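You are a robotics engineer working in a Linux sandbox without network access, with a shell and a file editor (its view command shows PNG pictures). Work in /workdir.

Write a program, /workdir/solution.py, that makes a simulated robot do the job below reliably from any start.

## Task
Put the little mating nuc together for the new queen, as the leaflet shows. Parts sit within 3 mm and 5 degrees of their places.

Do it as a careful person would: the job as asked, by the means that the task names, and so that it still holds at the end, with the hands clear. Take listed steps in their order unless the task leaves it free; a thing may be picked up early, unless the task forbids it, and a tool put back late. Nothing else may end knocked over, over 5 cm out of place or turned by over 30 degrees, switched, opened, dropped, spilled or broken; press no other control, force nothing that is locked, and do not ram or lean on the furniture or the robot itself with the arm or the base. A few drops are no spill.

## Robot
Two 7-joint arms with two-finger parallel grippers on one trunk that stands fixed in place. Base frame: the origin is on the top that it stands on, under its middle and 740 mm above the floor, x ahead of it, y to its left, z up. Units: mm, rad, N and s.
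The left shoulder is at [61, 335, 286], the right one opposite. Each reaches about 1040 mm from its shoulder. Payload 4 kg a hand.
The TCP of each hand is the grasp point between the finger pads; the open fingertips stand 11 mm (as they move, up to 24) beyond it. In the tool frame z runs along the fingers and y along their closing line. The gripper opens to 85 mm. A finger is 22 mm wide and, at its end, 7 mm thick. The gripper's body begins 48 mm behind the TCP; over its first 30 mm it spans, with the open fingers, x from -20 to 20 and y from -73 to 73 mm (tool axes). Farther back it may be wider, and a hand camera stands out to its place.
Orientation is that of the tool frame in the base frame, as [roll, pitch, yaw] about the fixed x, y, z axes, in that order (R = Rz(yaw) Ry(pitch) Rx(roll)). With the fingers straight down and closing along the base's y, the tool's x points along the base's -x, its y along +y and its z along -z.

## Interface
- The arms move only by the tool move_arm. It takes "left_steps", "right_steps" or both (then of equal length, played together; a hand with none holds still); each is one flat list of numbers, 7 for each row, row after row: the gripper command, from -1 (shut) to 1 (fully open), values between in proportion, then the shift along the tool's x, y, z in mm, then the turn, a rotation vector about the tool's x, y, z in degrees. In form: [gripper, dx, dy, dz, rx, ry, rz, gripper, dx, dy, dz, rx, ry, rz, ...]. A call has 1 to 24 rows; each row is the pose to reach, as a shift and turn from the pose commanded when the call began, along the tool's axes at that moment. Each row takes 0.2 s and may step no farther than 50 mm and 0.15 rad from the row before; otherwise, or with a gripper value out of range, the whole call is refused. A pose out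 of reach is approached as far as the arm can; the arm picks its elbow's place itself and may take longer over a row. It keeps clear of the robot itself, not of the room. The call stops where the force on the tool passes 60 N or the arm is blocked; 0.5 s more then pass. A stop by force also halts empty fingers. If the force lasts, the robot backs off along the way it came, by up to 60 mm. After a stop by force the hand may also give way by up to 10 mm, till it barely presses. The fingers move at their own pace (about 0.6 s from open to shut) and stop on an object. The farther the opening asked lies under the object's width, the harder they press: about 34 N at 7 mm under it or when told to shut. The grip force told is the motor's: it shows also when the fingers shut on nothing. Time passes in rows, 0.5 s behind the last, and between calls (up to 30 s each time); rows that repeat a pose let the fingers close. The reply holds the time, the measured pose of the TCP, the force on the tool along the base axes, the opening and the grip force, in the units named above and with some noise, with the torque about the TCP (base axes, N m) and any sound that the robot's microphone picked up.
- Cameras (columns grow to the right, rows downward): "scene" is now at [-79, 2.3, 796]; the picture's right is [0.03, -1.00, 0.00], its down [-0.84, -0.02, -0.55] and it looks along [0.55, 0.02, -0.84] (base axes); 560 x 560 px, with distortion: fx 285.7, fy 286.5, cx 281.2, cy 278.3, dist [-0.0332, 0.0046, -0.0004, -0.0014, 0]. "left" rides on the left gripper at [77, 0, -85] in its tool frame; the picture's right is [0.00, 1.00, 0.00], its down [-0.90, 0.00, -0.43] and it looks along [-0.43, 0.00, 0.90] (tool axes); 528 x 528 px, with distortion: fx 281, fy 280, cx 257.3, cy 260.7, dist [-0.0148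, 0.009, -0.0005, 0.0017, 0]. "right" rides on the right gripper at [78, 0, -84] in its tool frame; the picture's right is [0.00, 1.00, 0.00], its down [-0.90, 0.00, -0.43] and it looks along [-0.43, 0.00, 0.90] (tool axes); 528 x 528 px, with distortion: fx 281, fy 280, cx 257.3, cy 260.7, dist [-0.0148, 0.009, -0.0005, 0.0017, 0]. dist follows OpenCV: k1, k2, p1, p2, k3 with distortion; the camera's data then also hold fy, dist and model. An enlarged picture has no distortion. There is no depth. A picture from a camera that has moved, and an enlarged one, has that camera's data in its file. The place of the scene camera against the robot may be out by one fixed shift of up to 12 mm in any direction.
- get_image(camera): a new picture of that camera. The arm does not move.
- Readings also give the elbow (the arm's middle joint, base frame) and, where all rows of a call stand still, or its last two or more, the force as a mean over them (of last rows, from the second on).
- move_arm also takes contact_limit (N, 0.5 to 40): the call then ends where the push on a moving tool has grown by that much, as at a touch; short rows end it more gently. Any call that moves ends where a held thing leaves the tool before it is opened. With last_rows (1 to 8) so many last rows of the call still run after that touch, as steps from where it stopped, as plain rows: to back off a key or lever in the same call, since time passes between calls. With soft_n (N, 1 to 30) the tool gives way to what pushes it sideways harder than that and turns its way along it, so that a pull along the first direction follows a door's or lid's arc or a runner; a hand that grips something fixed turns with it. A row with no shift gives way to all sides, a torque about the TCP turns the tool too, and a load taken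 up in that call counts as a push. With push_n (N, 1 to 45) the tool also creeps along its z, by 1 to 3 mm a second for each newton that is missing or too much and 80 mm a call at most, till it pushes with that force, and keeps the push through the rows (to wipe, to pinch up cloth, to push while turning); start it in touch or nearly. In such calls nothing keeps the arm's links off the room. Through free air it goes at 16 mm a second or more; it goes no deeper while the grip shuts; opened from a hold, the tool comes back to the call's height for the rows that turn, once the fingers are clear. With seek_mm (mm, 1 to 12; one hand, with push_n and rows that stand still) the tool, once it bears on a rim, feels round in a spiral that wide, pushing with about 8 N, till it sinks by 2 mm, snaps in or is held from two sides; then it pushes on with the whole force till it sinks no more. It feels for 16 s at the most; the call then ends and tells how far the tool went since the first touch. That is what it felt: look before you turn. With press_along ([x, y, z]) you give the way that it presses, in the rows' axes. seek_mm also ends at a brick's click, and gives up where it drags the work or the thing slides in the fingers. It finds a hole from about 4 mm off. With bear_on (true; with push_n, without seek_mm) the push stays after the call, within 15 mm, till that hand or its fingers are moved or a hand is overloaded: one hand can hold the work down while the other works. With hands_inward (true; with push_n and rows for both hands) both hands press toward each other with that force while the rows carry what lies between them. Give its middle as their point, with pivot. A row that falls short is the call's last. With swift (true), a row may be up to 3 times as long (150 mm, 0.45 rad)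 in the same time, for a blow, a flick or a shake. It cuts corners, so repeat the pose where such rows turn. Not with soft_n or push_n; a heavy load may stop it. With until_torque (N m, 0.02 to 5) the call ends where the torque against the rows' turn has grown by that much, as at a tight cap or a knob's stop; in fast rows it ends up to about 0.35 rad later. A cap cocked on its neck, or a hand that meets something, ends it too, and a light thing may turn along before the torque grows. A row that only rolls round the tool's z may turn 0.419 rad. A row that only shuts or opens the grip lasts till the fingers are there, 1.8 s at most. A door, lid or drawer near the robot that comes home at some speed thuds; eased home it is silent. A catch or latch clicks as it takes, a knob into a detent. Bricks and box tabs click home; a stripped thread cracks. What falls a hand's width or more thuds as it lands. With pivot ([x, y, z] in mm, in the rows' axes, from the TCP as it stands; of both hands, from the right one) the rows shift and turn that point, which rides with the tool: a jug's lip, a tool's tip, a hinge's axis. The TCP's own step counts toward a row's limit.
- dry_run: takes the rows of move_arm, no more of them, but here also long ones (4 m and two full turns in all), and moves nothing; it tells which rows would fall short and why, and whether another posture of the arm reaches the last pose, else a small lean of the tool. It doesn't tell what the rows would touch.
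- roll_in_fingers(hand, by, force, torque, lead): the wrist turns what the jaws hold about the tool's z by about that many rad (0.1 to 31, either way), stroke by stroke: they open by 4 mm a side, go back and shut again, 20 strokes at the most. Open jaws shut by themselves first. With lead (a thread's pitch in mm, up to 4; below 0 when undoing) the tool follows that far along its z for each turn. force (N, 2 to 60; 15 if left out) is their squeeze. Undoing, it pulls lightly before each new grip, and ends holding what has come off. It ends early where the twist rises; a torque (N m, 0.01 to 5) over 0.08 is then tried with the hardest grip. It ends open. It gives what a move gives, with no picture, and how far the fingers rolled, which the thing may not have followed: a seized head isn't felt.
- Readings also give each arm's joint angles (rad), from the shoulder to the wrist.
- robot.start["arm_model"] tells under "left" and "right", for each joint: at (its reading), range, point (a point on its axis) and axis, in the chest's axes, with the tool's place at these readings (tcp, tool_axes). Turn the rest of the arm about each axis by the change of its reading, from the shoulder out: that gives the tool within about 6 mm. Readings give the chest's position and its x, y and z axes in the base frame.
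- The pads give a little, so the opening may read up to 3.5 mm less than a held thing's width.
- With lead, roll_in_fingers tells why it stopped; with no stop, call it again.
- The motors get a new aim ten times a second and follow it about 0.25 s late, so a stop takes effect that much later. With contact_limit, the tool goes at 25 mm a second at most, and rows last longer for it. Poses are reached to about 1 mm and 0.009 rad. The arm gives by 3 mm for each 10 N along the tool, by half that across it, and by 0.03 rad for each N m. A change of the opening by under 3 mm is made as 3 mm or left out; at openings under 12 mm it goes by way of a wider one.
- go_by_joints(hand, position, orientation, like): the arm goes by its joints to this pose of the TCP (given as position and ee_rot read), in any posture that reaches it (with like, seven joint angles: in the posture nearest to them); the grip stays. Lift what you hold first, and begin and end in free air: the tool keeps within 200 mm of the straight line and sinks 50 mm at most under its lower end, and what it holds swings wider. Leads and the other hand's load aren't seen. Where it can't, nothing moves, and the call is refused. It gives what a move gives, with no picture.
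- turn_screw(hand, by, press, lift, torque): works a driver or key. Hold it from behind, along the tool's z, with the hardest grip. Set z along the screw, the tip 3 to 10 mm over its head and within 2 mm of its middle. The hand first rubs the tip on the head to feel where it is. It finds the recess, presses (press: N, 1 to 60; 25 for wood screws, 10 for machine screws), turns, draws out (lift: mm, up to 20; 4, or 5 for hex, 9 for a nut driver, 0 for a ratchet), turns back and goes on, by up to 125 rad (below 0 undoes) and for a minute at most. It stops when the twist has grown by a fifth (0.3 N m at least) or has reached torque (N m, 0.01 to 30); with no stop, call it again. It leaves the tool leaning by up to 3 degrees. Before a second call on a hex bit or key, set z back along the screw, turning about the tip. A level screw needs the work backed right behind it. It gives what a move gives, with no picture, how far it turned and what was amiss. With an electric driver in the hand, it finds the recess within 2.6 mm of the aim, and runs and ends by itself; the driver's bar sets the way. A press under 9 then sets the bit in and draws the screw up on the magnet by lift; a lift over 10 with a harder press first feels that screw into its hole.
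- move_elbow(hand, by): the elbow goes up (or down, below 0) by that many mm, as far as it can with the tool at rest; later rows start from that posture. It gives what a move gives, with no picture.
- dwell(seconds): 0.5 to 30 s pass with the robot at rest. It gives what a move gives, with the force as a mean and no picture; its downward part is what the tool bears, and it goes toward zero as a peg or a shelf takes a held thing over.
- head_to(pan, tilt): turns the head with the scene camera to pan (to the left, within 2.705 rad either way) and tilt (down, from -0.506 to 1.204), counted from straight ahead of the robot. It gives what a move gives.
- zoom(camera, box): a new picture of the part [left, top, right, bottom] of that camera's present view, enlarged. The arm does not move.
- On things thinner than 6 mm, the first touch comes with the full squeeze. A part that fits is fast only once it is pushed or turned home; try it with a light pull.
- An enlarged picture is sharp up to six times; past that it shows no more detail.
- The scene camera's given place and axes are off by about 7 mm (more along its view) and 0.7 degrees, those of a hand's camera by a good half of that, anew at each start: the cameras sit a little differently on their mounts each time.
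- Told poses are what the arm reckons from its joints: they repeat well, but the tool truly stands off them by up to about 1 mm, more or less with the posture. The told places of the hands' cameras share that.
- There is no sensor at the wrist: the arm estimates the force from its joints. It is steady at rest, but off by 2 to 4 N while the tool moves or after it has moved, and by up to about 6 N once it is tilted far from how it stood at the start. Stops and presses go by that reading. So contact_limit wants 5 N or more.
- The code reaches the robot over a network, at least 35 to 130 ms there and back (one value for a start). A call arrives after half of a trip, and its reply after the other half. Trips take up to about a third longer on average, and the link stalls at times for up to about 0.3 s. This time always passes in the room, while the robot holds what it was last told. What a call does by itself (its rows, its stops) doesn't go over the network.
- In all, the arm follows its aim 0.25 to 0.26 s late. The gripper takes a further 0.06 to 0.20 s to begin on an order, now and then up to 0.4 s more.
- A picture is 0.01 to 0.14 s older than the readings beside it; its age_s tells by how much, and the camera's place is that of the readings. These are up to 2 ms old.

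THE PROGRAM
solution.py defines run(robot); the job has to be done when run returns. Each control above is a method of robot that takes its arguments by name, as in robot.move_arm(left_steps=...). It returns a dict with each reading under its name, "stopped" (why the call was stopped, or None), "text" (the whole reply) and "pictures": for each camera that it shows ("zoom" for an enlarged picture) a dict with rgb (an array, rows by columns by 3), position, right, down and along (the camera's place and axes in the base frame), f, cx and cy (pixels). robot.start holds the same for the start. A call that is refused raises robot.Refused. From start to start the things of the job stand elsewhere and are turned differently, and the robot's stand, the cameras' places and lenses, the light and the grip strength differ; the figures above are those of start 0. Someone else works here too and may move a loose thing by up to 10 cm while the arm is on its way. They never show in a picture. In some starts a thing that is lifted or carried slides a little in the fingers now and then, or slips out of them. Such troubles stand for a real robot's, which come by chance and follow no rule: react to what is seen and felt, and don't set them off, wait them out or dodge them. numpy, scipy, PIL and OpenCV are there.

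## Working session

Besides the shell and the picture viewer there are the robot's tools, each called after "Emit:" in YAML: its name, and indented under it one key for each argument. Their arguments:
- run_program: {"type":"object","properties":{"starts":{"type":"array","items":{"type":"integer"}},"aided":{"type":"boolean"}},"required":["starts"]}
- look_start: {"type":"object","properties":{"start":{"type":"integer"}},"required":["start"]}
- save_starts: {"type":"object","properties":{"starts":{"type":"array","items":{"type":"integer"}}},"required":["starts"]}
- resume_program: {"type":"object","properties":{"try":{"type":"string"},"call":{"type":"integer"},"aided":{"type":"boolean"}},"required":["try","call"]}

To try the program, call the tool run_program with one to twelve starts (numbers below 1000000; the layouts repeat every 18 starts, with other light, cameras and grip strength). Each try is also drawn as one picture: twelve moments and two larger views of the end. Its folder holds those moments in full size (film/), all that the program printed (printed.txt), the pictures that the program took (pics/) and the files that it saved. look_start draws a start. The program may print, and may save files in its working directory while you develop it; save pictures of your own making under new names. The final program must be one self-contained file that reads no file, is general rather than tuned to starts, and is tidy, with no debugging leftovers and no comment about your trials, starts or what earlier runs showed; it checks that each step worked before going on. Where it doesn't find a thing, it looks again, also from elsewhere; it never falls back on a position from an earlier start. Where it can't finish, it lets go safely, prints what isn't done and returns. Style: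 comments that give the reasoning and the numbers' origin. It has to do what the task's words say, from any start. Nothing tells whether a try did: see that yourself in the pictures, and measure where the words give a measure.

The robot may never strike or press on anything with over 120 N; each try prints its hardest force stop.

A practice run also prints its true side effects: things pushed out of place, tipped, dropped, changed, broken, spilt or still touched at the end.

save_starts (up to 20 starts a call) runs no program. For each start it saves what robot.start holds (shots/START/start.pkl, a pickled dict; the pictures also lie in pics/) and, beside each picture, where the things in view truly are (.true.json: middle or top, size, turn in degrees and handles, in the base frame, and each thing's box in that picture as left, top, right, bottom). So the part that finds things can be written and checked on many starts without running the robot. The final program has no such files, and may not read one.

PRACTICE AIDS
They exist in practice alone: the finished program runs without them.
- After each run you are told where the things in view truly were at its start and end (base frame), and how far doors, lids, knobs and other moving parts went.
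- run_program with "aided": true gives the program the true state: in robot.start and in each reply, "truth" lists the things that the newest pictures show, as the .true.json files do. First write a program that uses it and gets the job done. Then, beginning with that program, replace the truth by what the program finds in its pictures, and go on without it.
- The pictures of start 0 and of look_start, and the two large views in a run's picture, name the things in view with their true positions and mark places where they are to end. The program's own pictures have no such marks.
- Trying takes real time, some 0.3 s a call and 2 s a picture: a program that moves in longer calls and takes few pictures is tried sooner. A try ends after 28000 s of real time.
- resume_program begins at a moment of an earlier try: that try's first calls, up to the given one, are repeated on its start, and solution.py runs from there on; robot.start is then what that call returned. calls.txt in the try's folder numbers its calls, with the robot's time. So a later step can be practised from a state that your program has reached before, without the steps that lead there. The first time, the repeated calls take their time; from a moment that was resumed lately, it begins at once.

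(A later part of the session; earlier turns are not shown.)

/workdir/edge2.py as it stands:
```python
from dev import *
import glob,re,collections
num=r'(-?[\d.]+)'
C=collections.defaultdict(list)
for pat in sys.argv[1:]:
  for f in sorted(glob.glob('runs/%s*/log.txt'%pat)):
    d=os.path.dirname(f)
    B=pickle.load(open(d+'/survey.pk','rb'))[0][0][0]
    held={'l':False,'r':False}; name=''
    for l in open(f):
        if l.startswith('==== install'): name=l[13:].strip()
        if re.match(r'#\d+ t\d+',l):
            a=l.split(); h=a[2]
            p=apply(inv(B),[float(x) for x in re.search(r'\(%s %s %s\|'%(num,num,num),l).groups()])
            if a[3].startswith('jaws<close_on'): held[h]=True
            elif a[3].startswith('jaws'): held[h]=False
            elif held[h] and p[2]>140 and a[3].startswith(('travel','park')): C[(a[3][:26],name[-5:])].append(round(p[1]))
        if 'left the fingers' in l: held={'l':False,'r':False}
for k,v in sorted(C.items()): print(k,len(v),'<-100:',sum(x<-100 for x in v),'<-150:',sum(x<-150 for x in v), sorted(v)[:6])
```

Emit:
run_program:
  starts: [124,125,126,127,128,129,130,131,132,134,136,137]

```text
start 124: the program ran to its end; ended at 538 s after 310 calls; force stops 0; side effects: none; picture: runs/027_start124/film.png
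truly, at the start (base frame, mm): nuc body middle [438.0, 65.0, 63.0], turned -176.0 degrees; queen excluder middle [540.0, -248.0, 52.0], turned 90.0 degrees; fondant feeder middle [408.0, -266.0, 46.0], turned 52.0 degrees; comb frame middle [540.0, -75.0, 48.0], turned 90.0 degrees; comb frame middle [540.0, -133.0, 48.0], turned 90.0 degrees; comb frame middle [540.0, -191.0, 48.0], turned 90.0 degrees; entrance slide middle [618.0, 138.0, 13.0], turned 138.0 degrees; vent slide middle [445.0, 204.0, 12.0], turned 120.0 degrees; crown board middle [553.0, 375.0, 28.0], turned 90.0 degrees; cell plug middle [529.0, 182.0, 26.0], turned 126.0 degrees; feed hole cork middle [585.0, 218.0, 33.0], turned 90.0 degrees; nuc roof middle [387.0, 375.0, 36.0], turned 90.0 degrees; nuc board middle [465.0, 100.0, 16.0], turned 90.0 degrees; nuc leaflet middle [170.0, -2.0, 133.0], turned 94.0 degrees
truly, at the end (base frame, mm): nuc body middle [438.0, 65.0, 63.0], turned -176.0 degrees; entrance slide middle [481.0, 146.0, 54.0], turned -176.0 degrees; vent slide middle [385.0, 139.0, 54.0], turned -176.0 degrees; crown board middle [438.0, 61.0, 117.0], turned -176.0 degrees; cell plug middle [457.0, 62.0, 109.0], turned 133.0 degrees; feed hole cork middle [375.0, 57.0, 114.0], turned 93.0 degrees; nuc roof middle [438.0, 60.0, 133.0], turned 4.0 degrees; red t-shirt middle [182.0, 566.0, 32.0], its own corners (two of the hem, then the upper outer ends) [[261.0, 570.0, 1.0], [189.0, 562.0, 1.0], [133.0, 664.0, 1.0], [237.0, 489.0, 1.0]], the middle of its top edge [98.0, 588.0, 5.0], 20% lying open
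The queen excluder is in.
The feeder is in.
The comb frame is in.
The comb frame is in.
The comb frame is in.
The vent slide is in.
The entrance slide is in.
The crown board is in.
The cork is in.
The cell plug is in.
The roof is in.
The nuc is put together.

start 125: the program ran to its end; ended at 633 s after 397 calls; force stops 0; side effects: none; picture: runs/027_start125/film.png
truly, at the start (base frame, mm): nuc body middle [391.0, 3.0, 63.0], turned -104.0 degrees; queen excluder middle [540.0, -348.0, 52.0], turned 90.0 degrees; fondant feeder middle [400.0, -306.0, 46.0], turned 119.0 degrees; comb frame middle [540.0, -175.0, 48.0], turned 90.0 degrees; comb frame middle [540.0, -233.0, 48.0], turned 90.0 degrees; comb frame middle [540.0, -291.0, 48.0], turned 90.0 degrees; entrance slide middle [607.0, -115.0, 17.0], turned 106.0 degrees; vent slide middle [525.0, -9.0, 12.0], turned 147.0 degrees; crown board middle [553.0, 275.0, 28.0], turned 90.0 degrees; cell plug middle [585.0, 50.0, 28.0], turned 90.0 degrees; feed hole cork middle [585.0, 118.0, 33.0], turned 90.0 degrees; nuc roof middle [387.0, 275.0, 36.0], turned 90.0 degrees; nuc board middle [465.0, 0.0, 16.0], turned 90.0 degrees; nuc leaflet middle [158.0, -35.0, 133.0], turned 90.0 degrees
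truly, at the end (base frame, mm): nuc body middle [391.0, 3.0, 63.0], turned -103.0 degrees; comb frame middle [412.0, 72.0, 67.0], turned 77.0 degrees; comb frame middle [404.0, 37.0, 67.0], turned 77.0 degrees; entrance slide middle [327.0, 68.0, 54.0], turned -103.0 degrees; vent slide middle [305.0, -26.0, 54.0], turned -104.0 degrees; crown board middle [396.0, 2.0, 117.0], turned -104.0 degrees; cell plug middle [399.0, 19.0, 109.0], turned 77.0 degrees; feed hole cork middle [380.0, -59.0, 114.0], turned 76.0 degrees; nuc roof middle [395.0, 2.0, 133.0], turned 77.0 degrees; red t-shirt middle [182.0, 466.0, 32.0], its own corners (two of the hem, then the upper outer ends) [[261.0, 470.0, 1.0], [189.0, 462.0, 1.0], [133.0, 564.0, 1.0], [237.0, 389.0, 1.0]], the middle of its top edge [98.0, 488.0, 5.0], 20% lying open
The queen excluder is in.
The feeder is in.
The comb frame is in.
The comb frame is in.
The comb frame is in.
Trying again: the vent slide does not go in
Trying again: the vent slide can't be put in as it was held
The vent slide is in.
The entrance slide is in.
The crown board is in.
The cork is in.
The cell plug is in.
The roof is in.
The nuc is put together.

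start 126: the program ran to its end; ended at 544 s after 334 calls; force stops 0; side effects: none; picture: runs/027_start126/film.png
truly, at the start (base frame, mm): nuc body middle [438.0, 57.0, 63.0], turned 45.0 degrees; queen excluder middle [277.0, -275.0, 52.0], turned 45.0 degrees; fondant feeder middle [211.0, -114.0, 46.0], turned 69.0 degrees; comb frame middle [400.0, -152.0, 48.0], turned 45.0 degrees; comb frame middle [359.0, -193.0, 48.0], turned 45.0 degrees; comb frame middle [317.0, -234.0, 48.0], turned 45.0 degrees; entrance slide middle [525.0, -157.0, 7.0], turned 33.0 degrees; vent slide middle [540.0, -24.0, 13.0], turned -34.0 degrees; crown board middle [727.0, 157.0, 28.0], turned 45.0 degrees; cell plug middle [590.0, -25.0, 28.0], turned 45.0 degrees; feed hole cork middle [639.0, 23.0, 33.0], turned 45.0 degrees; nuc roof middle [637.0, 296.0, 36.0], turned 41.0 degrees; nuc leaflet middle [279.0, 272.0, 133.0], turned 37.0 degrees; nuc board middle [470.0, 25.0, 16.0], turned 45.0 degrees
truly, at the end (base frame, mm): nuc body middle [438.0, 57.0, 63.0], turned 45.0 degrees; fondant feeder middle [479.0, 104.0, 58.0], turned 45.0 degrees; comb frame middle [383.0, 9.0, 67.0], turned 45.0 degrees; entrance slide middle [459.0, -32.0, 54.0], turned 45.0 degrees; vent slide middle [527.0, 36.0, 54.0], turned 45.0 degrees; crown board middle [435.0, 60.0, 117.0], turned 45.0 degrees; cell plug middle [423.0, 48.0, 109.0], turned 45.0 degrees; feed hole cork middle [480.0, 104.0, 114.0], turned 45.0 degrees; nuc roof middle [435.0, 60.0, 133.0], turned 45.0 degrees; nuc leaflet middle [279.0, 272.0, 133.0], turned 37.0 degrees; red t-shirt middle [599.0, 554.0, 32.0], its own corners (two of the hem, then the upper outer ends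) [[659.0, 502.0, 1.0], [601.0, 546.0, 1.0], [634.0, 659.0, 1.0], [584.0, 461.0, 1.0]], the middle of its top edge [556.0, 629.0, 5.0], 20% lying open
The queen excluder is in.
The feeder is in.
The comb frame is in.
The comb frame is in.
The comb frame is in.
Trying again: the vent slide can't be put in as it was held
The vent slide is in.
The entrance slide is in.
The crown board is in.
The cork is in.
The cell plug is in.
The roof is in.
The nuc is put together.

start 127: the program ran to its end; ended at 439 s after 277 calls; force stops 0; side effects: none; picture: runs/027_start127/film.png
truly, at the start (base frame, mm): nuc body middle [503.0, 34.0, 63.0], turned 45.0 degrees; queen excluder middle [277.0, -275.0, 52.0], turned 45.0 degrees; fondant feeder middle [178.0, -113.0, 46.0], turned -58.0 degrees; comb frame middle [400.0, -152.0, 48.0], turned 45.0 degrees; comb frame middle [359.0, -193.0, 48.0], turned 45.0 degrees; comb frame middle [318.0, -234.0, 48.0], turned 45.0 degrees; entrance slide middle [492.0, -132.0, 46.0], turned 45.0 degrees; vent slide middle [545.0, -79.0, 46.0], turned 45.0 degrees; crown board middle [727.0, 157.0, 28.0], turned 45.0 degrees; cell plug middle [590.0, -25.0, 28.0], turned 45.0 degrees; feed hole cork middle [639.0, 23.0, 33.0], turned 45.0 degrees; nuc roof middle [609.0, 274.0, 36.0], turned 45.0 degrees; nuc leaflet middle [306.0, 272.0, 133.0], turned 46.0 degrees; nuc board middle [470.0, 25.0, 16.0], turned 45.0 degrees
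truly, at the end (base frame, mm): nuc body middle [504.0, 33.0, 63.0], turned 45.0 degrees; comb frame middle [451.0, -15.0, 67.0], turned 45.0 degrees; comb frame middle [477.0, 10.0, 67.0], turned 45.0 degrees; entrance slide middle [527.0, -55.0, 54.0], turned 45.0 degrees; vent slide middle [593.0, 13.0, 54.0], turned 45.0 degrees; crown board middle [502.0, 35.0, 117.0], turned 46.0 degrees; nuc roof middle [502.0, 35.0, 133.0], turned 45.0 degrees; nuc leaflet middle [306.0, 272.0, 133.0], turned 46.0 degrees; red t-shirt middle [599.0, 554.0, 32.0], its own corners (two of the hem, then the upper outer ends) [[658.0, 502.0, 1.0], [601.0, 546.0, 1.0], [634.0, 659.0, 1.0], [584.0, 461.0, 1.0]], the middle of its top edge [556.0, 629.0, 5.0], 20% lying open
The queen excluder is in.
The feeder is in.
The comb frame is in.
The comb frame is in.
The comb frame is in.
The vent slide is in.
The entrance slide is in.
The crown board is in.
The cork is in.
The cell plug is in.
The roof is in.
The nuc is put together.

start 128: the program ran to its end; ended at 537 s after 318 calls; force stops 0; side effects: none; picture: runs/027_start128/film.png
truly, at the start (base frame, mm): nuc body middle [421.0, 95.0, 63.0], turned 56.0 degrees; queen excluder middle [277.0, -275.0, 52.0], turned 45.0 degrees; fondant feeder middle [211.0, -122.0, 46.0], turned -136.0 degrees; comb frame middle [400.0, -152.0, 48.0], turned 45.0 degrees; comb frame middle [359.0, -193.0, 48.0], turned 45.0 degrees; comb frame middle [317.0, -234.0, 48.0], turned 45.0 degrees; entrance slide middle [329.0, -67.0, 12.0], turned 145.0 degrees; vent slide middle [503.0, -47.0, 17.0], turned 159.0 degrees; crown board middle [727.0, 157.0, 28.0], turned 45.0 degrees; cell plug middle [564.0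, 7.0, 19.0], turned 46.0 degrees; feed hole cork middle [639.0, 23.0, 33.0], turned 45.0 degrees; nuc roof middle [610.0, 274.0, 36.0], turned 45.0 degrees; nuc leaflet middle [232.0, 258.0, 133.0], turned 43.0 degrees; nuc board middle [470.0, 25.0, 16.0], turned 45.0 degrees; red t-shirt middle [599.0, 554.0, 32.0], its own corners (two of the hem, then the upper outer ends) [[659.0, 502.0, 1.0], [601.0, 546.0, 1.0], [634.0, 659.0, 1.0], [584.0, 461.0, 1.0]], the middle of its top edge [556.0, 629.0, 5.0], 20% lying open
truly, at the end (base frame, mm): nuc body middle [421.0, 95.0, 63.0], turned 56.0 degrees; entrance slide middle [459.0, 11.0, 54.0], turned 56.0 degrees; vent slide middle [512.0, 91.0, 54.0], turned 56.0 degrees; crown board middle [418.0, 97.0, 117.0], turned 56.0 degrees; cell plug middle [408.0, 82.0, 109.0], turned 22.0 degrees; feed hole cork middle [453.0, 149.0, 114.0], turned 65.0 degrees; nuc roof middle [419.0, 97.0, 133.0], turned 56.0 degrees; nuc leaflet middle [232.0, 258.0, 133.0], turned 43.0 degrees; red t-shirt middle [599.0, 554.0, 32.0], its own corners (two of the hem, then the upper outer ends) [[659.0, 502.0, 1.0], [601.0, 546.0, 1.0], [634.0, 659.0, 1.0], [584.0, 461.0, 1.0]], the middle of its top edge [556.0, 629.0, 5.0], 20% lying open
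The queen excluder is in.
The feeder is in.
The comb frame is in.
The comb frame is in.
The comb frame is in.
The vent slide is in.
The entrance slide is in.
The crown board is in.
The cork is in.
The cell plug is in.
The roof is in.
The nuc is put together.

start 129: the program ran to its end; ended at 469 s after 307 calls; force stops 0; side effects: none; picture: runs/027_start129/film.png
truly, at the start (base frame, mm): nuc body middle [386.0, -45.0, 63.0], turned 157.0 degrees; queen excluder middle [699.0, -218.0, 52.0], turned 135.0 degrees; fondant feeder middle [517.0, -254.0, 46.0], turned -25.0 degrees; comb frame middle [576.0, -95.0, 48.0], turned 135.0 degrees; comb frame middle [617.0, -136.0, 48.0], turned 135.0 degrees; comb frame middle [658.0, -177.0, 48.0], turned 135.0 degrees; entrance slide middle [579.0, 22.0, 13.0], turned 84.0 degrees; vent slide middle [503.0, 51.0, 46.0], turned 135.0 degrees; crown board middle [267.0, 232.0, 28.0], turned 135.0 degrees; cell plug middle [449.0, 96.0, 28.0], turned 135.0 degrees; feed hole cork middle [401.0, 144.0, 33.0], turned 135.0 degrees; nuc roof middle [150.0, 115.0, 36.0], turned 135.0 degrees; nuc leaflet middle [197.0, -228.0, 133.0], turned 136.0 degrees; nuc board middle [400.0, -25.0, 16.0], turned 135.0 degrees
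truly, at the end (base frame, mm): nuc body middle [386.0, -45.0, 63.0], turned 157.0 degrees; queen excluder middle [361.0, -38.0, 64.0], turned 157.0 degrees; fondant feeder middle [325.0, -24.0, 58.0], turned -22.0 degrees; comb frame middle [451.0, -76.0, 67.0], turned -23.0 degrees; comb frame middle [418.0, -63.0, 67.0], turned 157.0 degrees; comb frame middle [385.0, -48.0, 67.0], turned 158.0 degrees; entrance slide middle [460.0, 9.0, 54.0], turned 157.0 degrees; vent slide middle [371.0, 45.0, 54.0], turned 157.0 degrees; crown board middle [384.0, -48.0, 117.0], turned 157.0 degrees; cell plug middle [400.0, -55.0, 109.0], turned 128.0 degrees; feed hole cork middle [326.0, -24.0, 114.0], turned 127.0 degrees; nuc roof middle [385.0, -47.0, 133.0], turned 157.0 degrees; nuc leaflet middle [197.0, -228.0, 133.0], turned 136.0 degrees
The queen excluder is in.
The feeder is in.
The comb frame is in.
The comb frame is in.
The comb frame is in.
The vent slide is in.
The entrance slide is in.
The crown board is in.
The cork is in.
The cell plug is in.
The roof is in.
The nuc is put together.

start 130: the program ran to its end; ended at 529 s after 311 calls; force stops 0; side effects: none; picture: runs/027_start130/film.png
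truly, at the start (base frame, mm): nuc body middle [442.0, 76.0, 63.0], turned 45.0 degrees; queen excluder middle [283.0, -257.0, 52.0], turned 45.0 degrees; fondant feeder middle [189.0, -154.0, 46.0], turned 100.0 degrees; comb frame middle [405.0, -134.0, 48.0], turned 45.0 degrees; comb frame middle [364.0, -175.0, 48.0], turned 45.0 degrees; comb frame middle [323.0, -216.0, 48.0], turned 45.0 degrees; entrance slide middle [426.0, -241.0, 7.0], turned 12.0 degrees; vent slide middle [512.0, -21.0, 12.0], turned -10.0 degrees; crown board middle [730.0, 177.0, 28.0], turned 45.0 degrees; cell plug middle [560.0, 18.0, 26.0], turned -86.0 degrees; feed hole cork middle [643.0, 43.0, 33.0], turned 45.0 degrees; nuc roof middle [612.0, 294.0, 36.0], turned 45.0 degrees; nuc board middle [474.0, 43.0, 16.0], turned 45.0 degrees; nuc leaflet middle [223.0, 230.0, 133.0], turned 51.0 degrees; red t-shirt middle [599.0, 554.0, 32.0], its own corners (two of the hem, then the upper outer ends) [[659.0, 502.0, 1.0], [601.0, 546.0, 1.0], [634.0, 659.0, 1.0], [584.0, 461.0, 1.0]], the middle of its top edge [556.0, 629.0, 5.0], 20% lying open
truly, at the end (base frame, mm): nuc body middle [442.0, 76.0, 63.0], turned 45.0 degrees; entrance slide middle [463.0, -13.0, 54.0], turned 45.0 degrees; vent slide middle [530.0, 55.0, 54.0], turned 45.0 degrees; crown board middle [439.0, 78.0, 117.0], turned 45.0 degrees; cell plug middle [426.0, 66.0, 109.0], turned -88.0 degrees; feed hole cork middle [484.0, 122.0, 114.0], turned 36.0 degrees; nuc roof middle [439.0, 77.0, 133.0], turned 45.0 degrees; red t-shirt middle [599.0, 554.0, 32.0], its own corners (two of the hem, then the upper outer ends) [[659.0, 502.0, 1.0], [601.0, 546.0, 1.0], [634.0, 659.0, 1.0], [584.0, 461.0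, 1.0]], the middle of its top edge [556.0, 629.0, 5.0], 20% lying open; nuc leaflet middle [223.0, 230.0, 133.0], turned 51.0 degrees
The queen excluder is in.
The feeder is in.
The comb frame is in.
The comb frame is in.
The comb frame is in.
The vent slide is in.
The entrance slide is in.
The crown board is in.
The cork is in.
The cell plug is in.
The roof is in.
The nuc is put together.

start 131: the program ran to its end; ended at 1076 s after 685 calls; force stops 0; side effects: none; picture: runs/027_start131/film.png
truly, at the start (base frame, mm): nuc body middle [438.0, 57.0, 63.0], turned 45.0 degrees; queen excluder middle [277.0, -275.0, 52.0], turned 45.0 degrees; fondant feeder middle [139.0, -83.0, 46.0], turned 38.0 degrees; comb frame middle [400.0, -152.0, 48.0], turned 45.0 degrees; comb frame middle [359.0, -193.0, 48.0], turned 45.0 degrees; comb frame middle [317.0, -234.0, 48.0], turned 45.0 degrees; entrance slide middle [346.0, -344.0, 7.0], turned 112.0 degrees; vent slide middle [503.0, -33.0, 18.0], turned 51.0 degrees; crown board middle [727.0, 157.0, 28.0], turned 45.0 degrees; cell plug middle [590.0, -25.0, 28.0], turned 45.0 degrees; feed hole cork middle [639.0, 23.0, 33.0], turned 45.0 degrees; nuc roof middle [610.0, 274.0, 36.0], turned 45.0 degrees; nuc board middle [470.0, 25.0, 16.0], turned 45.0 degrees; nuc leaflet middle [267.0, 280.0, 133.0], turned 52.0 degrees
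truly, at the end (base frame, mm): nuc body middle [438.0, 57.0, 63.0], turned 45.0 degrees; comb frame middle [384.0, 10.0, 67.0], turned 45.0 degrees; comb frame middle [409.0, 35.0, 67.0], turned 45.0 degrees; entrance slide middle [459.0, -32.0, 54.0], turned 45.0 degrees; vent slide middle [527.0, 36.0, 54.0], turned 45.0 degrees; crown board middle [435.0, 60.0, 117.0], turned 45.0 degrees; cell plug middle [423.0, 47.0, 109.0], turned 45.0 degrees; feed hole cork middle [480.0, 104.0, 114.0], turned 35.0 degrees; nuc roof middle [436.0, 58.0, 133.0], turned 45.0 degrees; nuc leaflet middle [267.0, 280.0, 133.0], turned 52.0 degrees; red t-shirt middle [599.0, 554.0, 32.0], its own corners (two of the hem, then the upper outer ends) [[659.0, 502.0, 1.0], [601.0, 546.0, 1.0], [634.0, 659.0, 1.0], [584.0, 461.0, 1.0]], the middle of its top edge [556.0, 629.0, 5.0], 20% lying open
The queen excluder is in.
The feeder is in.
The comb frame is in.
The comb frame is in.
Trying again: the comb frame does not go in
Trying again: the comb frame can't be put in as it was held
The comb frame is in.
Trying again: the vent slide has left the fingers
Trying again: the vent slide can't be put in as it was held
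Trying again: the vent slide does not go in
The vent slide is in.
The entrance slide is in.
The crown board is in.
The cork is in.
The cell plug is in.
Trying again: the roof has left the fingers
The roof is in.
The nuc is put together.

start 132: the program ran to its end; ended at 496 s after 310 calls; force stops 0; side effects: none; picture: runs/027_start132/film.png
truly, at the start (base frame, mm): nuc body middle [450.0, 55.0, 63.0], turned 47.0 degrees; queen excluder middle [303.0, -283.0, 52.0], turned 47.0 degrees; fondant feeder middle [186.0, -152.0, 46.0], turned 33.0 degrees; comb frame middle [421.0, -156.0, 48.0], turned 47.0 degrees; comb frame middle [382.0, -198.0, 48.0], turned 47.0 degrees; comb frame middle [342.0, -241.0, 48.0], turned 47.0 degrees; entrance slide middle [339.0, -89.0, 12.0], turned 23.0 degrees; vent slide middle [489.0, -63.0, 15.0], turned 6.0 degrees; crown board middle [735.0, 167.0, 28.0], turned 47.0 degrees; cell plug middle [544.0, -46.0, 26.0], turned -27.0 degrees; feed hole cork middle [652.0, 29.0, 33.0], turned 47.0 degrees; nuc roof middle [668.0, 324.0, 36.0], turned -128.0 degrees; nuc board middle [484.0, 24.0, 16.0], turned 47.0 degrees; nuc leaflet middle [217.0, 205.0, 133.0], turned 40.0 degrees
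truly, at the end (base frame, mm): nuc body middle [450.0, 55.0, 63.0], turned 47.0 degrees; comb frame middle [399.0, 4.0, 67.0], turned 47.0 degrees; comb frame middle [424.0, 31.0, 67.0], turned 47.0 degrees; entrance slide middle [475.0, -33.0, 54.0], turned 47.0 degrees; vent slide middle [539.0, 37.0, 54.0], turned 47.0 degrees; crown board middle [448.0, 57.0, 117.0], turned 48.0 degrees; cell plug middle [436.0, 43.0, 109.0], turned -25.0 degrees; feed hole cork middle [491.0, 104.0, 114.0], turned 47.0 degrees; nuc roof middle [448.0, 56.0, 133.0], turned -133.0 degrees; red t-shirt middle [599.0, 554.0, 32.0], its own corners (two of the hem, then the upper outer ends) [[658.0, 502.0, 1.0], [601.0, 546.0, 1.0], [634.0, 659.0, 1.0], [584.0, 461.0, 1.0]], the middle of its top edge [556.0, 629.0, 5.0], 20% lying open; nuc leaflet middle [217.0, 205.0, 133.0], turned 40.0 degrees
The queen excluder is in.
The feeder is in.
The comb frame is in.
The comb frame is in.
The comb frame is in.
The vent slide is in.
The entrance slide is in.
The crown board is in.
The cork is in.
The cell plug is in.
The roof is in.
The nuc is put together.

start 134: the program ran to its end; ended at 519 s after 320 calls; force stops 0; side effects: none; picture: runs/027_start134/film.png
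truly, at the start (base frame, mm): nuc body middle [438.0, 57.0, 63.0], turned 45.0 degrees; queen excluder middle [277.0, -275.0, 52.0], turned 45.0 degrees; fondant feeder middle [166.0, -129.0, 46.0], turned -53.0 degrees; comb frame middle [400.0, -152.0, 48.0], turned 45.0 degrees; comb frame middle [359.0, -193.0, 48.0], turned 45.0 degrees; comb frame middle [317.0, -234.0, 48.0], turned 45.0 degrees; entrance slide middle [484.0, -188.0, 7.0], turned 103.0 degrees; vent slide middle [498.0, -64.0, 20.0], turned 165.0 degrees; crown board middle [727.0, 157.0, 28.0], turned 45.0 degrees; cell plug middle [537.0, -6.0, 26.0], turned 170.0 degrees; feed hole cork middle [639.0, 23.0, 33.0], turned 45.0 degrees; nuc roof middle [610.0, 274.0, 36.0], turned 45.0 degrees; nuc board middle [470.0, 25.0, 16.0], turned 45.0 degrees; nuc leaflet middle [196.0, 209.0, 133.0], turned 38.0 degrees
truly, at the end (base frame, mm): nuc body middle [438.0, 57.0, 63.0], turned 45.0 degrees; comb frame middle [384.0, 10.0, 67.0], turned 45.0 degrees; comb frame middle [410.0, 33.0, 67.0], turned 45.0 degrees; entrance slide middle [459.0, -31.0, 54.0], turned 45.0 degrees; vent slide middle [526.0, 36.0, 54.0], turned 45.0 degrees; crown board middle [436.0, 60.0, 117.0], turned 45.0 degrees; cell plug middle [423.0, 47.0, 109.0], turned -177.0 degrees; feed hole cork middle [480.0, 105.0, 114.0], turned 45.0 degrees; nuc roof middle [436.0, 59.0, 133.0], turned 45.0 degrees; red t-shirt middle [599.0, 554.0, 32.0], its own corners (two of the hem, then the upper outer ends) [[659.0, 502.0, 1.0], [601.0, 546.0, 1.0], [634.0, 659.0, 1.0], [584.0, 461.0, 1.0]], the middle of its top edge [556.0, 629.0, 5.0], 20% lying open; nuc leaflet middle [196.0, 209.0, 133.0], turned 38.0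 degrees
The queen excluder is in.
The feeder is in.
The comb frame is in.
The comb frame is in.
The comb frame is in.
Trying again: the vent slide is not where it was
The vent slide is in.
The entrance slide is in.
The crown board is in.
The cork is in.
The cell plug is in.
The roof is in.
The nuc is put together.

start 136: the program ran to its end; ended at 453 s after 293 calls; force stops 0; side effects: none; picture: runs/027_start136/film.png
truly, at the start (base frame, mm): nuc body middle [438.0, 57.0, 63.0], turned 45.0 degrees; queen excluder middle [277.0, -275.0, 52.0], turned 45.0 degrees; fondant feeder middle [167.0, -34.0, 44.0], turned 49.0 degrees; comb frame middle [400.0, -152.0, 48.0], turned 45.0 degrees; comb frame middle [359.0, -193.0, 48.0], turned 45.0 degrees; comb frame middle [318.0, -234.0, 48.0], turned 45.0 degrees; entrance slide middle [327.0, -106.0, 12.0], turned -49.0 degrees; vent slide middle [545.0, -79.0, 46.0], turned 45.0 degrees; crown board middle [727.0, 157.0, 28.0], turned 45.0 degrees; cell plug middle [549.0, 1.0, 26.0], turned -12.0 degrees; feed hole cork middle [639.0, 23.0, 33.0], turned 45.0 degrees; nuc roof middle [609.0, 274.0, 36.0], turned 45.0 degrees; nuc leaflet middle [281.0, 246.0, 133.0], turned 45.0 degrees; nuc board middle [470.0, 25.0, 16.0], turned 45.0 degrees
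truly, at the end (base frame, mm): nuc body middle [438.0, 57.0, 63.0], turned 45.0 degrees; fondant feeder middle [480.0, 105.0, 58.0], turned 45.0 degrees; comb frame middle [384.0, 10.0, 67.0], turned 45.0 degrees; comb frame middle [409.0, 35.0, 67.0], turned 45.0 degrees; entrance slide middle [459.0, -31.0, 54.0], turned 45.0 degrees; vent slide middle [527.0, 37.0, 54.0], turned 45.0 degrees; crown board middle [435.0, 60.0, 117.0], turned 45.0 degrees; cell plug middle [422.0, 47.0, 109.0], turned -3.0 degrees; feed hole cork middle [480.0, 104.0, 114.0], turned 45.0 degrees; nuc roof middle [436.0, 59.0, 133.0], turned 45.0 degrees; nuc leaflet middle [281.0, 246.0, 133.0], turned 45.0 degrees; red t-shirt middle [599.0, 554.0, 32.0], its own corners (two of the hem, then the upper outer ends) [[658.0, 502.0, 1.0], [601.0, 546.0, 1.0], [634.0, 659.0, 1.0], [584.0, 461.0, 1.0]], the middle of its top edge [556.0, 629.0, 5.0], 20% lying open
The queen excluder is in.
The feeder is in.
The comb frame is in.
The comb frame is in.
The comb frame is in.
The vent slide is in.
The entrance slide is in.
The crown board is in.
The cork is in.
The cell plug is in.
The roof is in.
The nuc is put together.

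start 137: the program ran to its end; ended at 535 s after 347 calls; force stops 0; side effects: none; picture: runs/027_start137/film.png
truly, at the start (base frame, mm): nuc body middle [411.0, 34.0, 63.0], turned -54.0 degrees; queen excluder middle [277.0, -275.0, 52.0], turned 45.0 degrees; fondant feeder middle [160.0, -81.0, 46.0], turned 13.0 degrees; comb frame middle [400.0, -152.0, 48.0], turned 45.0 degrees; comb frame middle [359.0, -193.0, 48.0], turned 45.0 degrees; comb frame middle [317.0, -234.0, 48.0], turned 45.0 degrees; entrance slide middle [585.0, -76.0, 16.0], turned 59.0 degrees; vent slide middle [534.0, 97.0, 12.0], turned 89.0 degrees; crown board middle [727.0, 157.0, 28.0], turned 45.0 degrees; cell plug middle [590.0, -25.0, 28.0], turned 45.0 degrees; feed hole cork middle [639.0, 23.0, 33.0], turned 45.0 degrees; nuc roof middle [610.0, 274.0, 36.0], turned 45.0 degrees; nuc board middle [470.0, 25.0, 16.0], turned 45.0 degrees; nuc leaflet middle [293.0, 302.0, 133.0], turned 52.0 degrees
truly, at the end (base frame, mm): nuc body middle [411.0, 34.0, 63.0], turned -54.0 degrees; comb frame middle [372.0, 94.0, 67.0], turned 126.0 degrees; comb frame middle [393.0, 66.0, 67.0], turned 126.0 degrees; entrance slide middle [321.0, 26.0, 54.0], turned -54.0 degrees; vent slide middle [377.0, -50.0, 54.0], turned -54.0 degrees; crown board middle [415.0, 36.0, 117.0], turned -54.0 degrees; cell plug middle [404.0, 50.0, 109.0], turned 36.0 degrees; feed hole cork middle [452.0, -15.0, 114.0], turned 37.0 degrees; nuc roof middle [415.0, 36.0, 133.0], turned 126.0 degrees; nuc leaflet middle [293.0, 302.0, 133.0], turned 52.0 degrees; red t-shirt middle [599.0, 554.0, 32.0], its own corners (two of the hem, then the upper outer ends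) [[659.0, 502.0, 1.0], [601.0, 546.0, 1.0], [634.0, 659.0, 1.0], [584.0, 461.0, 1.0]], the middle of its top edge [556.0, 629.0, 5.0], 20% lying open
The queen excluder is in.
The feeder is in.
The comb frame is in.
The comb frame is in.
The comb frame is in.
The vent slide is in.
The entrance slide is in.
The crown board is in.
The cork is in.
The cell plug is in.
The roof is in.
The nuc is put together.
```

```bash
cd /workdir && export OMP_NUM_THREADS=1 OPENBLAS_NUM_THREADS=1; cp -r src bak_027; cat chk.py; ls runs/027_start125 | grep -v "^[sv][0-9]"; for s in 125 126 131 134; do echo $s; python lg.py 027_start$s | grep "'\|\"" ; done; python edge2.py 027 | grep "hand_over\|park"
```

```text
# stdin lines: start bx by bturn ; kind x y z turn ; ...   -> error against the seat (mm, deg)
import sys,numpy as np
S=dict(e=[(26.1,0,64)],f=[(63.1,0,58)],c=[(-72,0,67),(-36,0,67),(0,0,67)],r=[(-48,-80.7,54)],g=[(48,-80.7,54)],b=[(0,0,117)],p=[(-18,0,109)],k=[(63,0,114)],o=[(0,0,133)])
for l in sys.stdin:
    a=[x.split() for x in l.split(';')]; n,bx,by,bt=map(float,a[0]); t=np.radians(bt); R=np.array([[np.cos(t),-np.sin(t)],[np.sin(t),np.cos(t)]]); o=np.array([bx,by])+R@(0,3.8); out=[]
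    for k,*v in a[1:]:
        x,y,z,tn=map(float,v); p=np.r_[R.T@((x,y)-o),z]; d=min(np.linalg.norm(p-s) for s in S[k]); m=360 if k in 'rgb' else 180
        out.append('%s %.1f'%(k,d)+('' if k in 'pk' else '/%d'%abs((tn-bt+m/2)%m-m/2)))
    print(int(n),' '.join(out))
calls.txt
film
film.png
log.txt
moves.pk
pics
printed.txt
solution.py
survey.pk
125
5 vent slide t 249 308 entries 0 'the vent slide does not go in'
6 vent slide t 312 345 entries 0 "the vent slide can't be put in as it was held"
126
5 vent slide t 250 293 entries 0 "the vent slide can't be put in as it was held"
131
4 comb frame t 206 260 entries 0 'the comb frame does not go in'
5 comb frame t 263 292 entries 0 "the comb frame can't be put in as it was held"
7 vent slide t 404 434 entries 0 'the vent slide has left the fingers'
8 vent slide t 436 511 entries 0 "the vent slide can't be put in as it was held"
9 vent slide t 513 754 entries 55 'the vent slide does not go in'
15 roof t 1025 1030 entries 0 'the roof has left the fingers'
134
5 vent slide t 244 265 entries 0 'the vent slide is not where it was'
('park<plan_or_tidy', 'frame') 1 <-100: 0 <-150: 0 [-74]
('travel<hand_over', ' plug') 1 <-100: 0 <-150: 0 [85]
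('travel<hand_over', 'frame') 2 <-100: 0 <-150: 0 [117, 138]
('travel<hand_over', 'slide') 22 <-100: 0 <-150: 0 [76, 77, 79, 80, 80, 83]
('travel<park<free_arm_for<i', 'frame') 1 <-100: 0 <-150: 0 [2]
('travel<park<free_arm_for<i', 'slide') 2 <-100: 0 <-150: 0 [26, 301]
('travel<set_down<hand_over', 'frame') 1 <-100: 0 <-150: 0 [128]
('travel<set_down<hand_over', 'slide') 1 <-100: 0 <-150: 0 [53]
```

```bash
cd /workdir && export OMP_NUM_THREADS=1 OPENBLAS_NUM_THREADS=1; python lg.py 027_start125 5-6 60 all | cut -c1-210 | tail -42; echo; python lg.py 027_start126 5 60 all | cut -c1-210 | tail -16
```

```text
vent slide
#162 t249 l travel<go_and_see n=14 err [ 0.4 0.9 -1. ] 0.25 F [-0.6 0.1 0. ] o85.3  v61l
#164 t253 l travel<go_and_see n=12 err [-0.3 -0.8 -0.1] 0.20 F [-1.8 0. 0.6] o85.3  v62l
#167 t259 l travel<go_and_see n=24 err [-0.3 0. 0.5] 0.44 F [ 0.3 0.8 -1.6] o85.3  v63l
 best vent slide inspect 0.48 0.48 0.15 0.12 (542.7 17.7 34.8|-109.7 0.4 147.3)
 best vent slide inspect 0.71 0.51 0.48 0.01 (505.1 -40.9 9.7|70.2 0.4 147.3)
 best vent slide inspect 0.71 0.51 0.48 0.01 (505.1 -40.9 9.7|70.2 0.4 147.3)
== plan vent slide left w 48 56 cost 4.4 (-2.0 13.1 46.8|172.0 70.0 90.0) lean 8 4.9s
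#169 t268 l travel<reach_for n=5 err [0.3 0.3 0.2] 0.29 F [-0.5 1. 0.3] o56.4  v64l 0.73 d0.2 (505.2 -40.9 9.8|70.2 0.3 147.4) inbody (16.4 117.7 0.7|70.3 0.4 -109.1)
#171 t269 l close_on n=2 err [-0.3 -0.2 -0.3] 0.26 F [ 0.6 0.6 -0.4] o56.4 
#172 t270 l feel_to n=5 err [-0. 0.3 -0.4] 0.16 F [ 0.9 -0.9 0.7] o56.4 
#173 t272 l jaws n=1 err [0.1 0. 1.2] 0.11 F [-0.3 -0.4 2.1] o48.4 
#174 t273 l feel_to n=3 err [ 0.2 0. -0.7] 0.11 F [-2.4 0.8 -2.6] o48.4 
#175 t274 l travel n=1 err [ 0.1 0.1 -0.2] 0.11 F [ 1.8 -1.4 1.3] o48.4  v65l 0.70 d0.6 slid (-0.2 0.1 0.7|-0.0 0.2 0.1) inbody (15.7 117.6 35.7|70.2 0.4 -109.0)
#178 t282 l travel n=31 err [0.6 0.7 0.3] 0.33 F [0.3 0.8 0.9] o47.6  v66l 0.56 d0.2 slid (-0.1 0.2 0.7|-0.0 0.2 0.2) inbody (165.0 12.3 186.8|34.6 4.8 96.4)
#180 t286 r travel n=12 err [ 0.5 -0.3 0.5] 0.19 F [-0.4 0. 1.2] o26.0  v67r 0.58 d5.1 (369.2 -158.0 196.3|35.0 5.4 -12.1) inbody (162.0 12.9 187.3|34.9 5.4 91.5)
#182 t287 r close_on n=3 err [-0.7 0. -0.6] 0.18 F [0.2 0.8 2.8] o26.0 
#183 t289 r feel_to n=5 err [0.3 0.3 0.3] 0.24 F [-0.3 -0.1 2.1] o26.0 
#184 t290 r jaws n=1 err [-0.2 0. 0. ] 0.11 F [-0.8 0.1 2.5] o14.0 
#185 t291 l jaws n=1 err [-0.5 0.1 -0.1] 0.11 F [-0.1 -0.4 0.9] o60.1 
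#186 t292 l hand_over n=4 err [-0.4 0.1 0.5] 0.11 F [ 0.1 -1.7 -0.2] o60.1 
#187 t296 l travel<park n=13 err [0.1 0.3 0.3] 0.43 F [-1.5 1.3 -0.9] o60.1  v68r 0.38 d0.2 slid (0.3 0.0 0.1|-0.0 -0.2 -0.0) inbody (161.7 13.4 187.3|34.9 5.3 91.2)
#190 t304 r travel n=35 err [ 0.6 0.6 -0.8] 0.33 F [0.5 0.3 1.1] o14.0  v69r 0.59 d10.0 SLIP 10.0 slid (-2.1 0.1 4.5|-0.0 6.7 -0.0) inbody (47.7 -80.9 116.6|-6.8 -0.3 0.2)
#192 t306 l travel<go_and_see<call_onlooker<sight n=8 err [ 0.6 -0.5 1.7] 0.25 F [ 0.1 1.1 -0.7] o85.3  v70l |b 0.44 d1.2 0.56 d1.6 SLIP 10.1 JOINT slid (-1.2 0.0 3.3|-0.0 6.7 -0.1) inbody (47.6 -82.7 118.4|-6.
#194 t308 r rise_to n=1 err [-0.3 0. 0.5] 0.11 F [-0.1 -0.4 -0.2] o14.0 
!!!! Trouble('the vent slide does not go in')

vent slide
#195 t312 r travel<park<free_arm_for n=10 err [ 0.5 1. -0.1] 0.24 F [ 0.6 0.9 -1.1] o14.0 
#196 t314 l travel<go_and_see n=5 err [ 0.3 -0.1 0.2] 0.32 F [-1.5 0.4 -1.1] o85.3  v71l
#199 t322 l travel<go_and_see n=35 err [ 0.2 -0.2 0.4] 0.41 F [-1.3 0.2 -1. ] o85.3  v72l
 best nuc body inspect 0.41 0.41 0.41 0.35 0.35 0.35 (395.0 2.6 9.6|-0.1 0.1 -103.6)
#201 t328 l travel<park n=11 err [-1.1 1.9 -2. ] 0.53 F [-0.5 0.2 0.1] o85.3 
#203 t337 r travel<set_down n=24 err [ 0. -0.8 0.5] 0.27 F [-0.2 0.1 1.8] o14.0 
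#204 t340 r set_down n=2 err [ 0.3 -0.3 -0.5] 0.39 F [-0.5 -0.2 2. ] o14.0 
#205 t342 r feel_to<set_down n=7 err [0.1 0.3 1.4] 0.50 F [ 1.2 -0.5 5.7] o14.0 
#206 t343 r jaws<let_go<set_down n=1 err [ 0. -0.1 -1.7] 0.00 F [ 0.5 -0.5 2.2] o26.0 
#207 t345 r let_go<set_down n=4 err [-0.2 -0.1 0.5] 0.41 F [ 0.2 -0.5 0.5] o85.3 
!!!! Trouble("the vent slide can't be put in as it was held")


 best vent slide inspect 0.61 0.49 0.43 0.01 (561.6 6.8 11.0|71.0 -4.6 -34.2)
== plan vent slide right w 48 56 cost 5.2 (2.0 10.7 51.0|-172.0 50.0 90.0) lean 21 4.3s
#147 t271 r travel<reach_for n=8 err [-1.2 0.1 -0.7] 0.28 F [1.1 1. 1.6] o56.3  v53r 0.66 d0.1 (561.6 6.8 11.1|71.0 -4.7 -34.1) inbody (51.9 -127.2 1.8|71.0 -4.7 -79.0)
#149 t272 r close_on n=2 err [ 0.7 -0.3 0.4] 0.27 F [1.2 0.5 0.6] o56.3 
#150 t274 r feel_to n=5 err [-0.6 1. -0.3] 0.00 F [ 0.4 -0.7 1.8] o56.3 
#151 t275 r feel_to n=1 err [ 0.3 -0.5 -0.4] 0.00 F [ 0.5 -0.5 1.6] o56.3 
#152 t276 r jaws n=1 err [-0.1 0. 0.5] 0.00 F [ 0.5 -0.5 1.6] o48.0 
#153 t278 r feel_to n=3 err [ 0.3 -0.5 -0.7] 0.00 F [ 0.8 -0.5 0.6] o48.0 
#154 t279 r travel n=2 err [-0.3 0.1 1.3] 0.00 F [0.7 0.8 0.5] o48.0  v54r 0.43 d9.8 SLIP 9.8 slid (4.6 -0.0 3.8|0.0 -10.4 -0.0) inbody (51.5 -127.0 36.6|60.5 -5.0 -77.8)
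#156 t284 r travel<set_down n=17 err [-0.6 -0.6 -1.4] 0.12 F [0.6 1.5 0.3] o48.0 
#157 t288 r set_down n=2 err [ 0. -0.6 1.1] 0.12 F [1.4 0.7 1.4] o48.0 
#158 t290 r feel_to<set_down n=8 err [0.9 0.2 2.8] 0.14 F [1.4 0.7 2. ] o48.0 STOP 8
#159 t291 r jaws<let_go<set_down n=1 err [ 0. 0. -0.1] 0.11 F [1.2 1. 1.5] o60.5 
#160 t293 r let_go<set_down n=4 err [ 0. -0.5 0.8] 0.06 F [ 1.2 1.2 -0.7] o85.1 
!!!! Trouble("the vent slide can't be put in as it was held")
```

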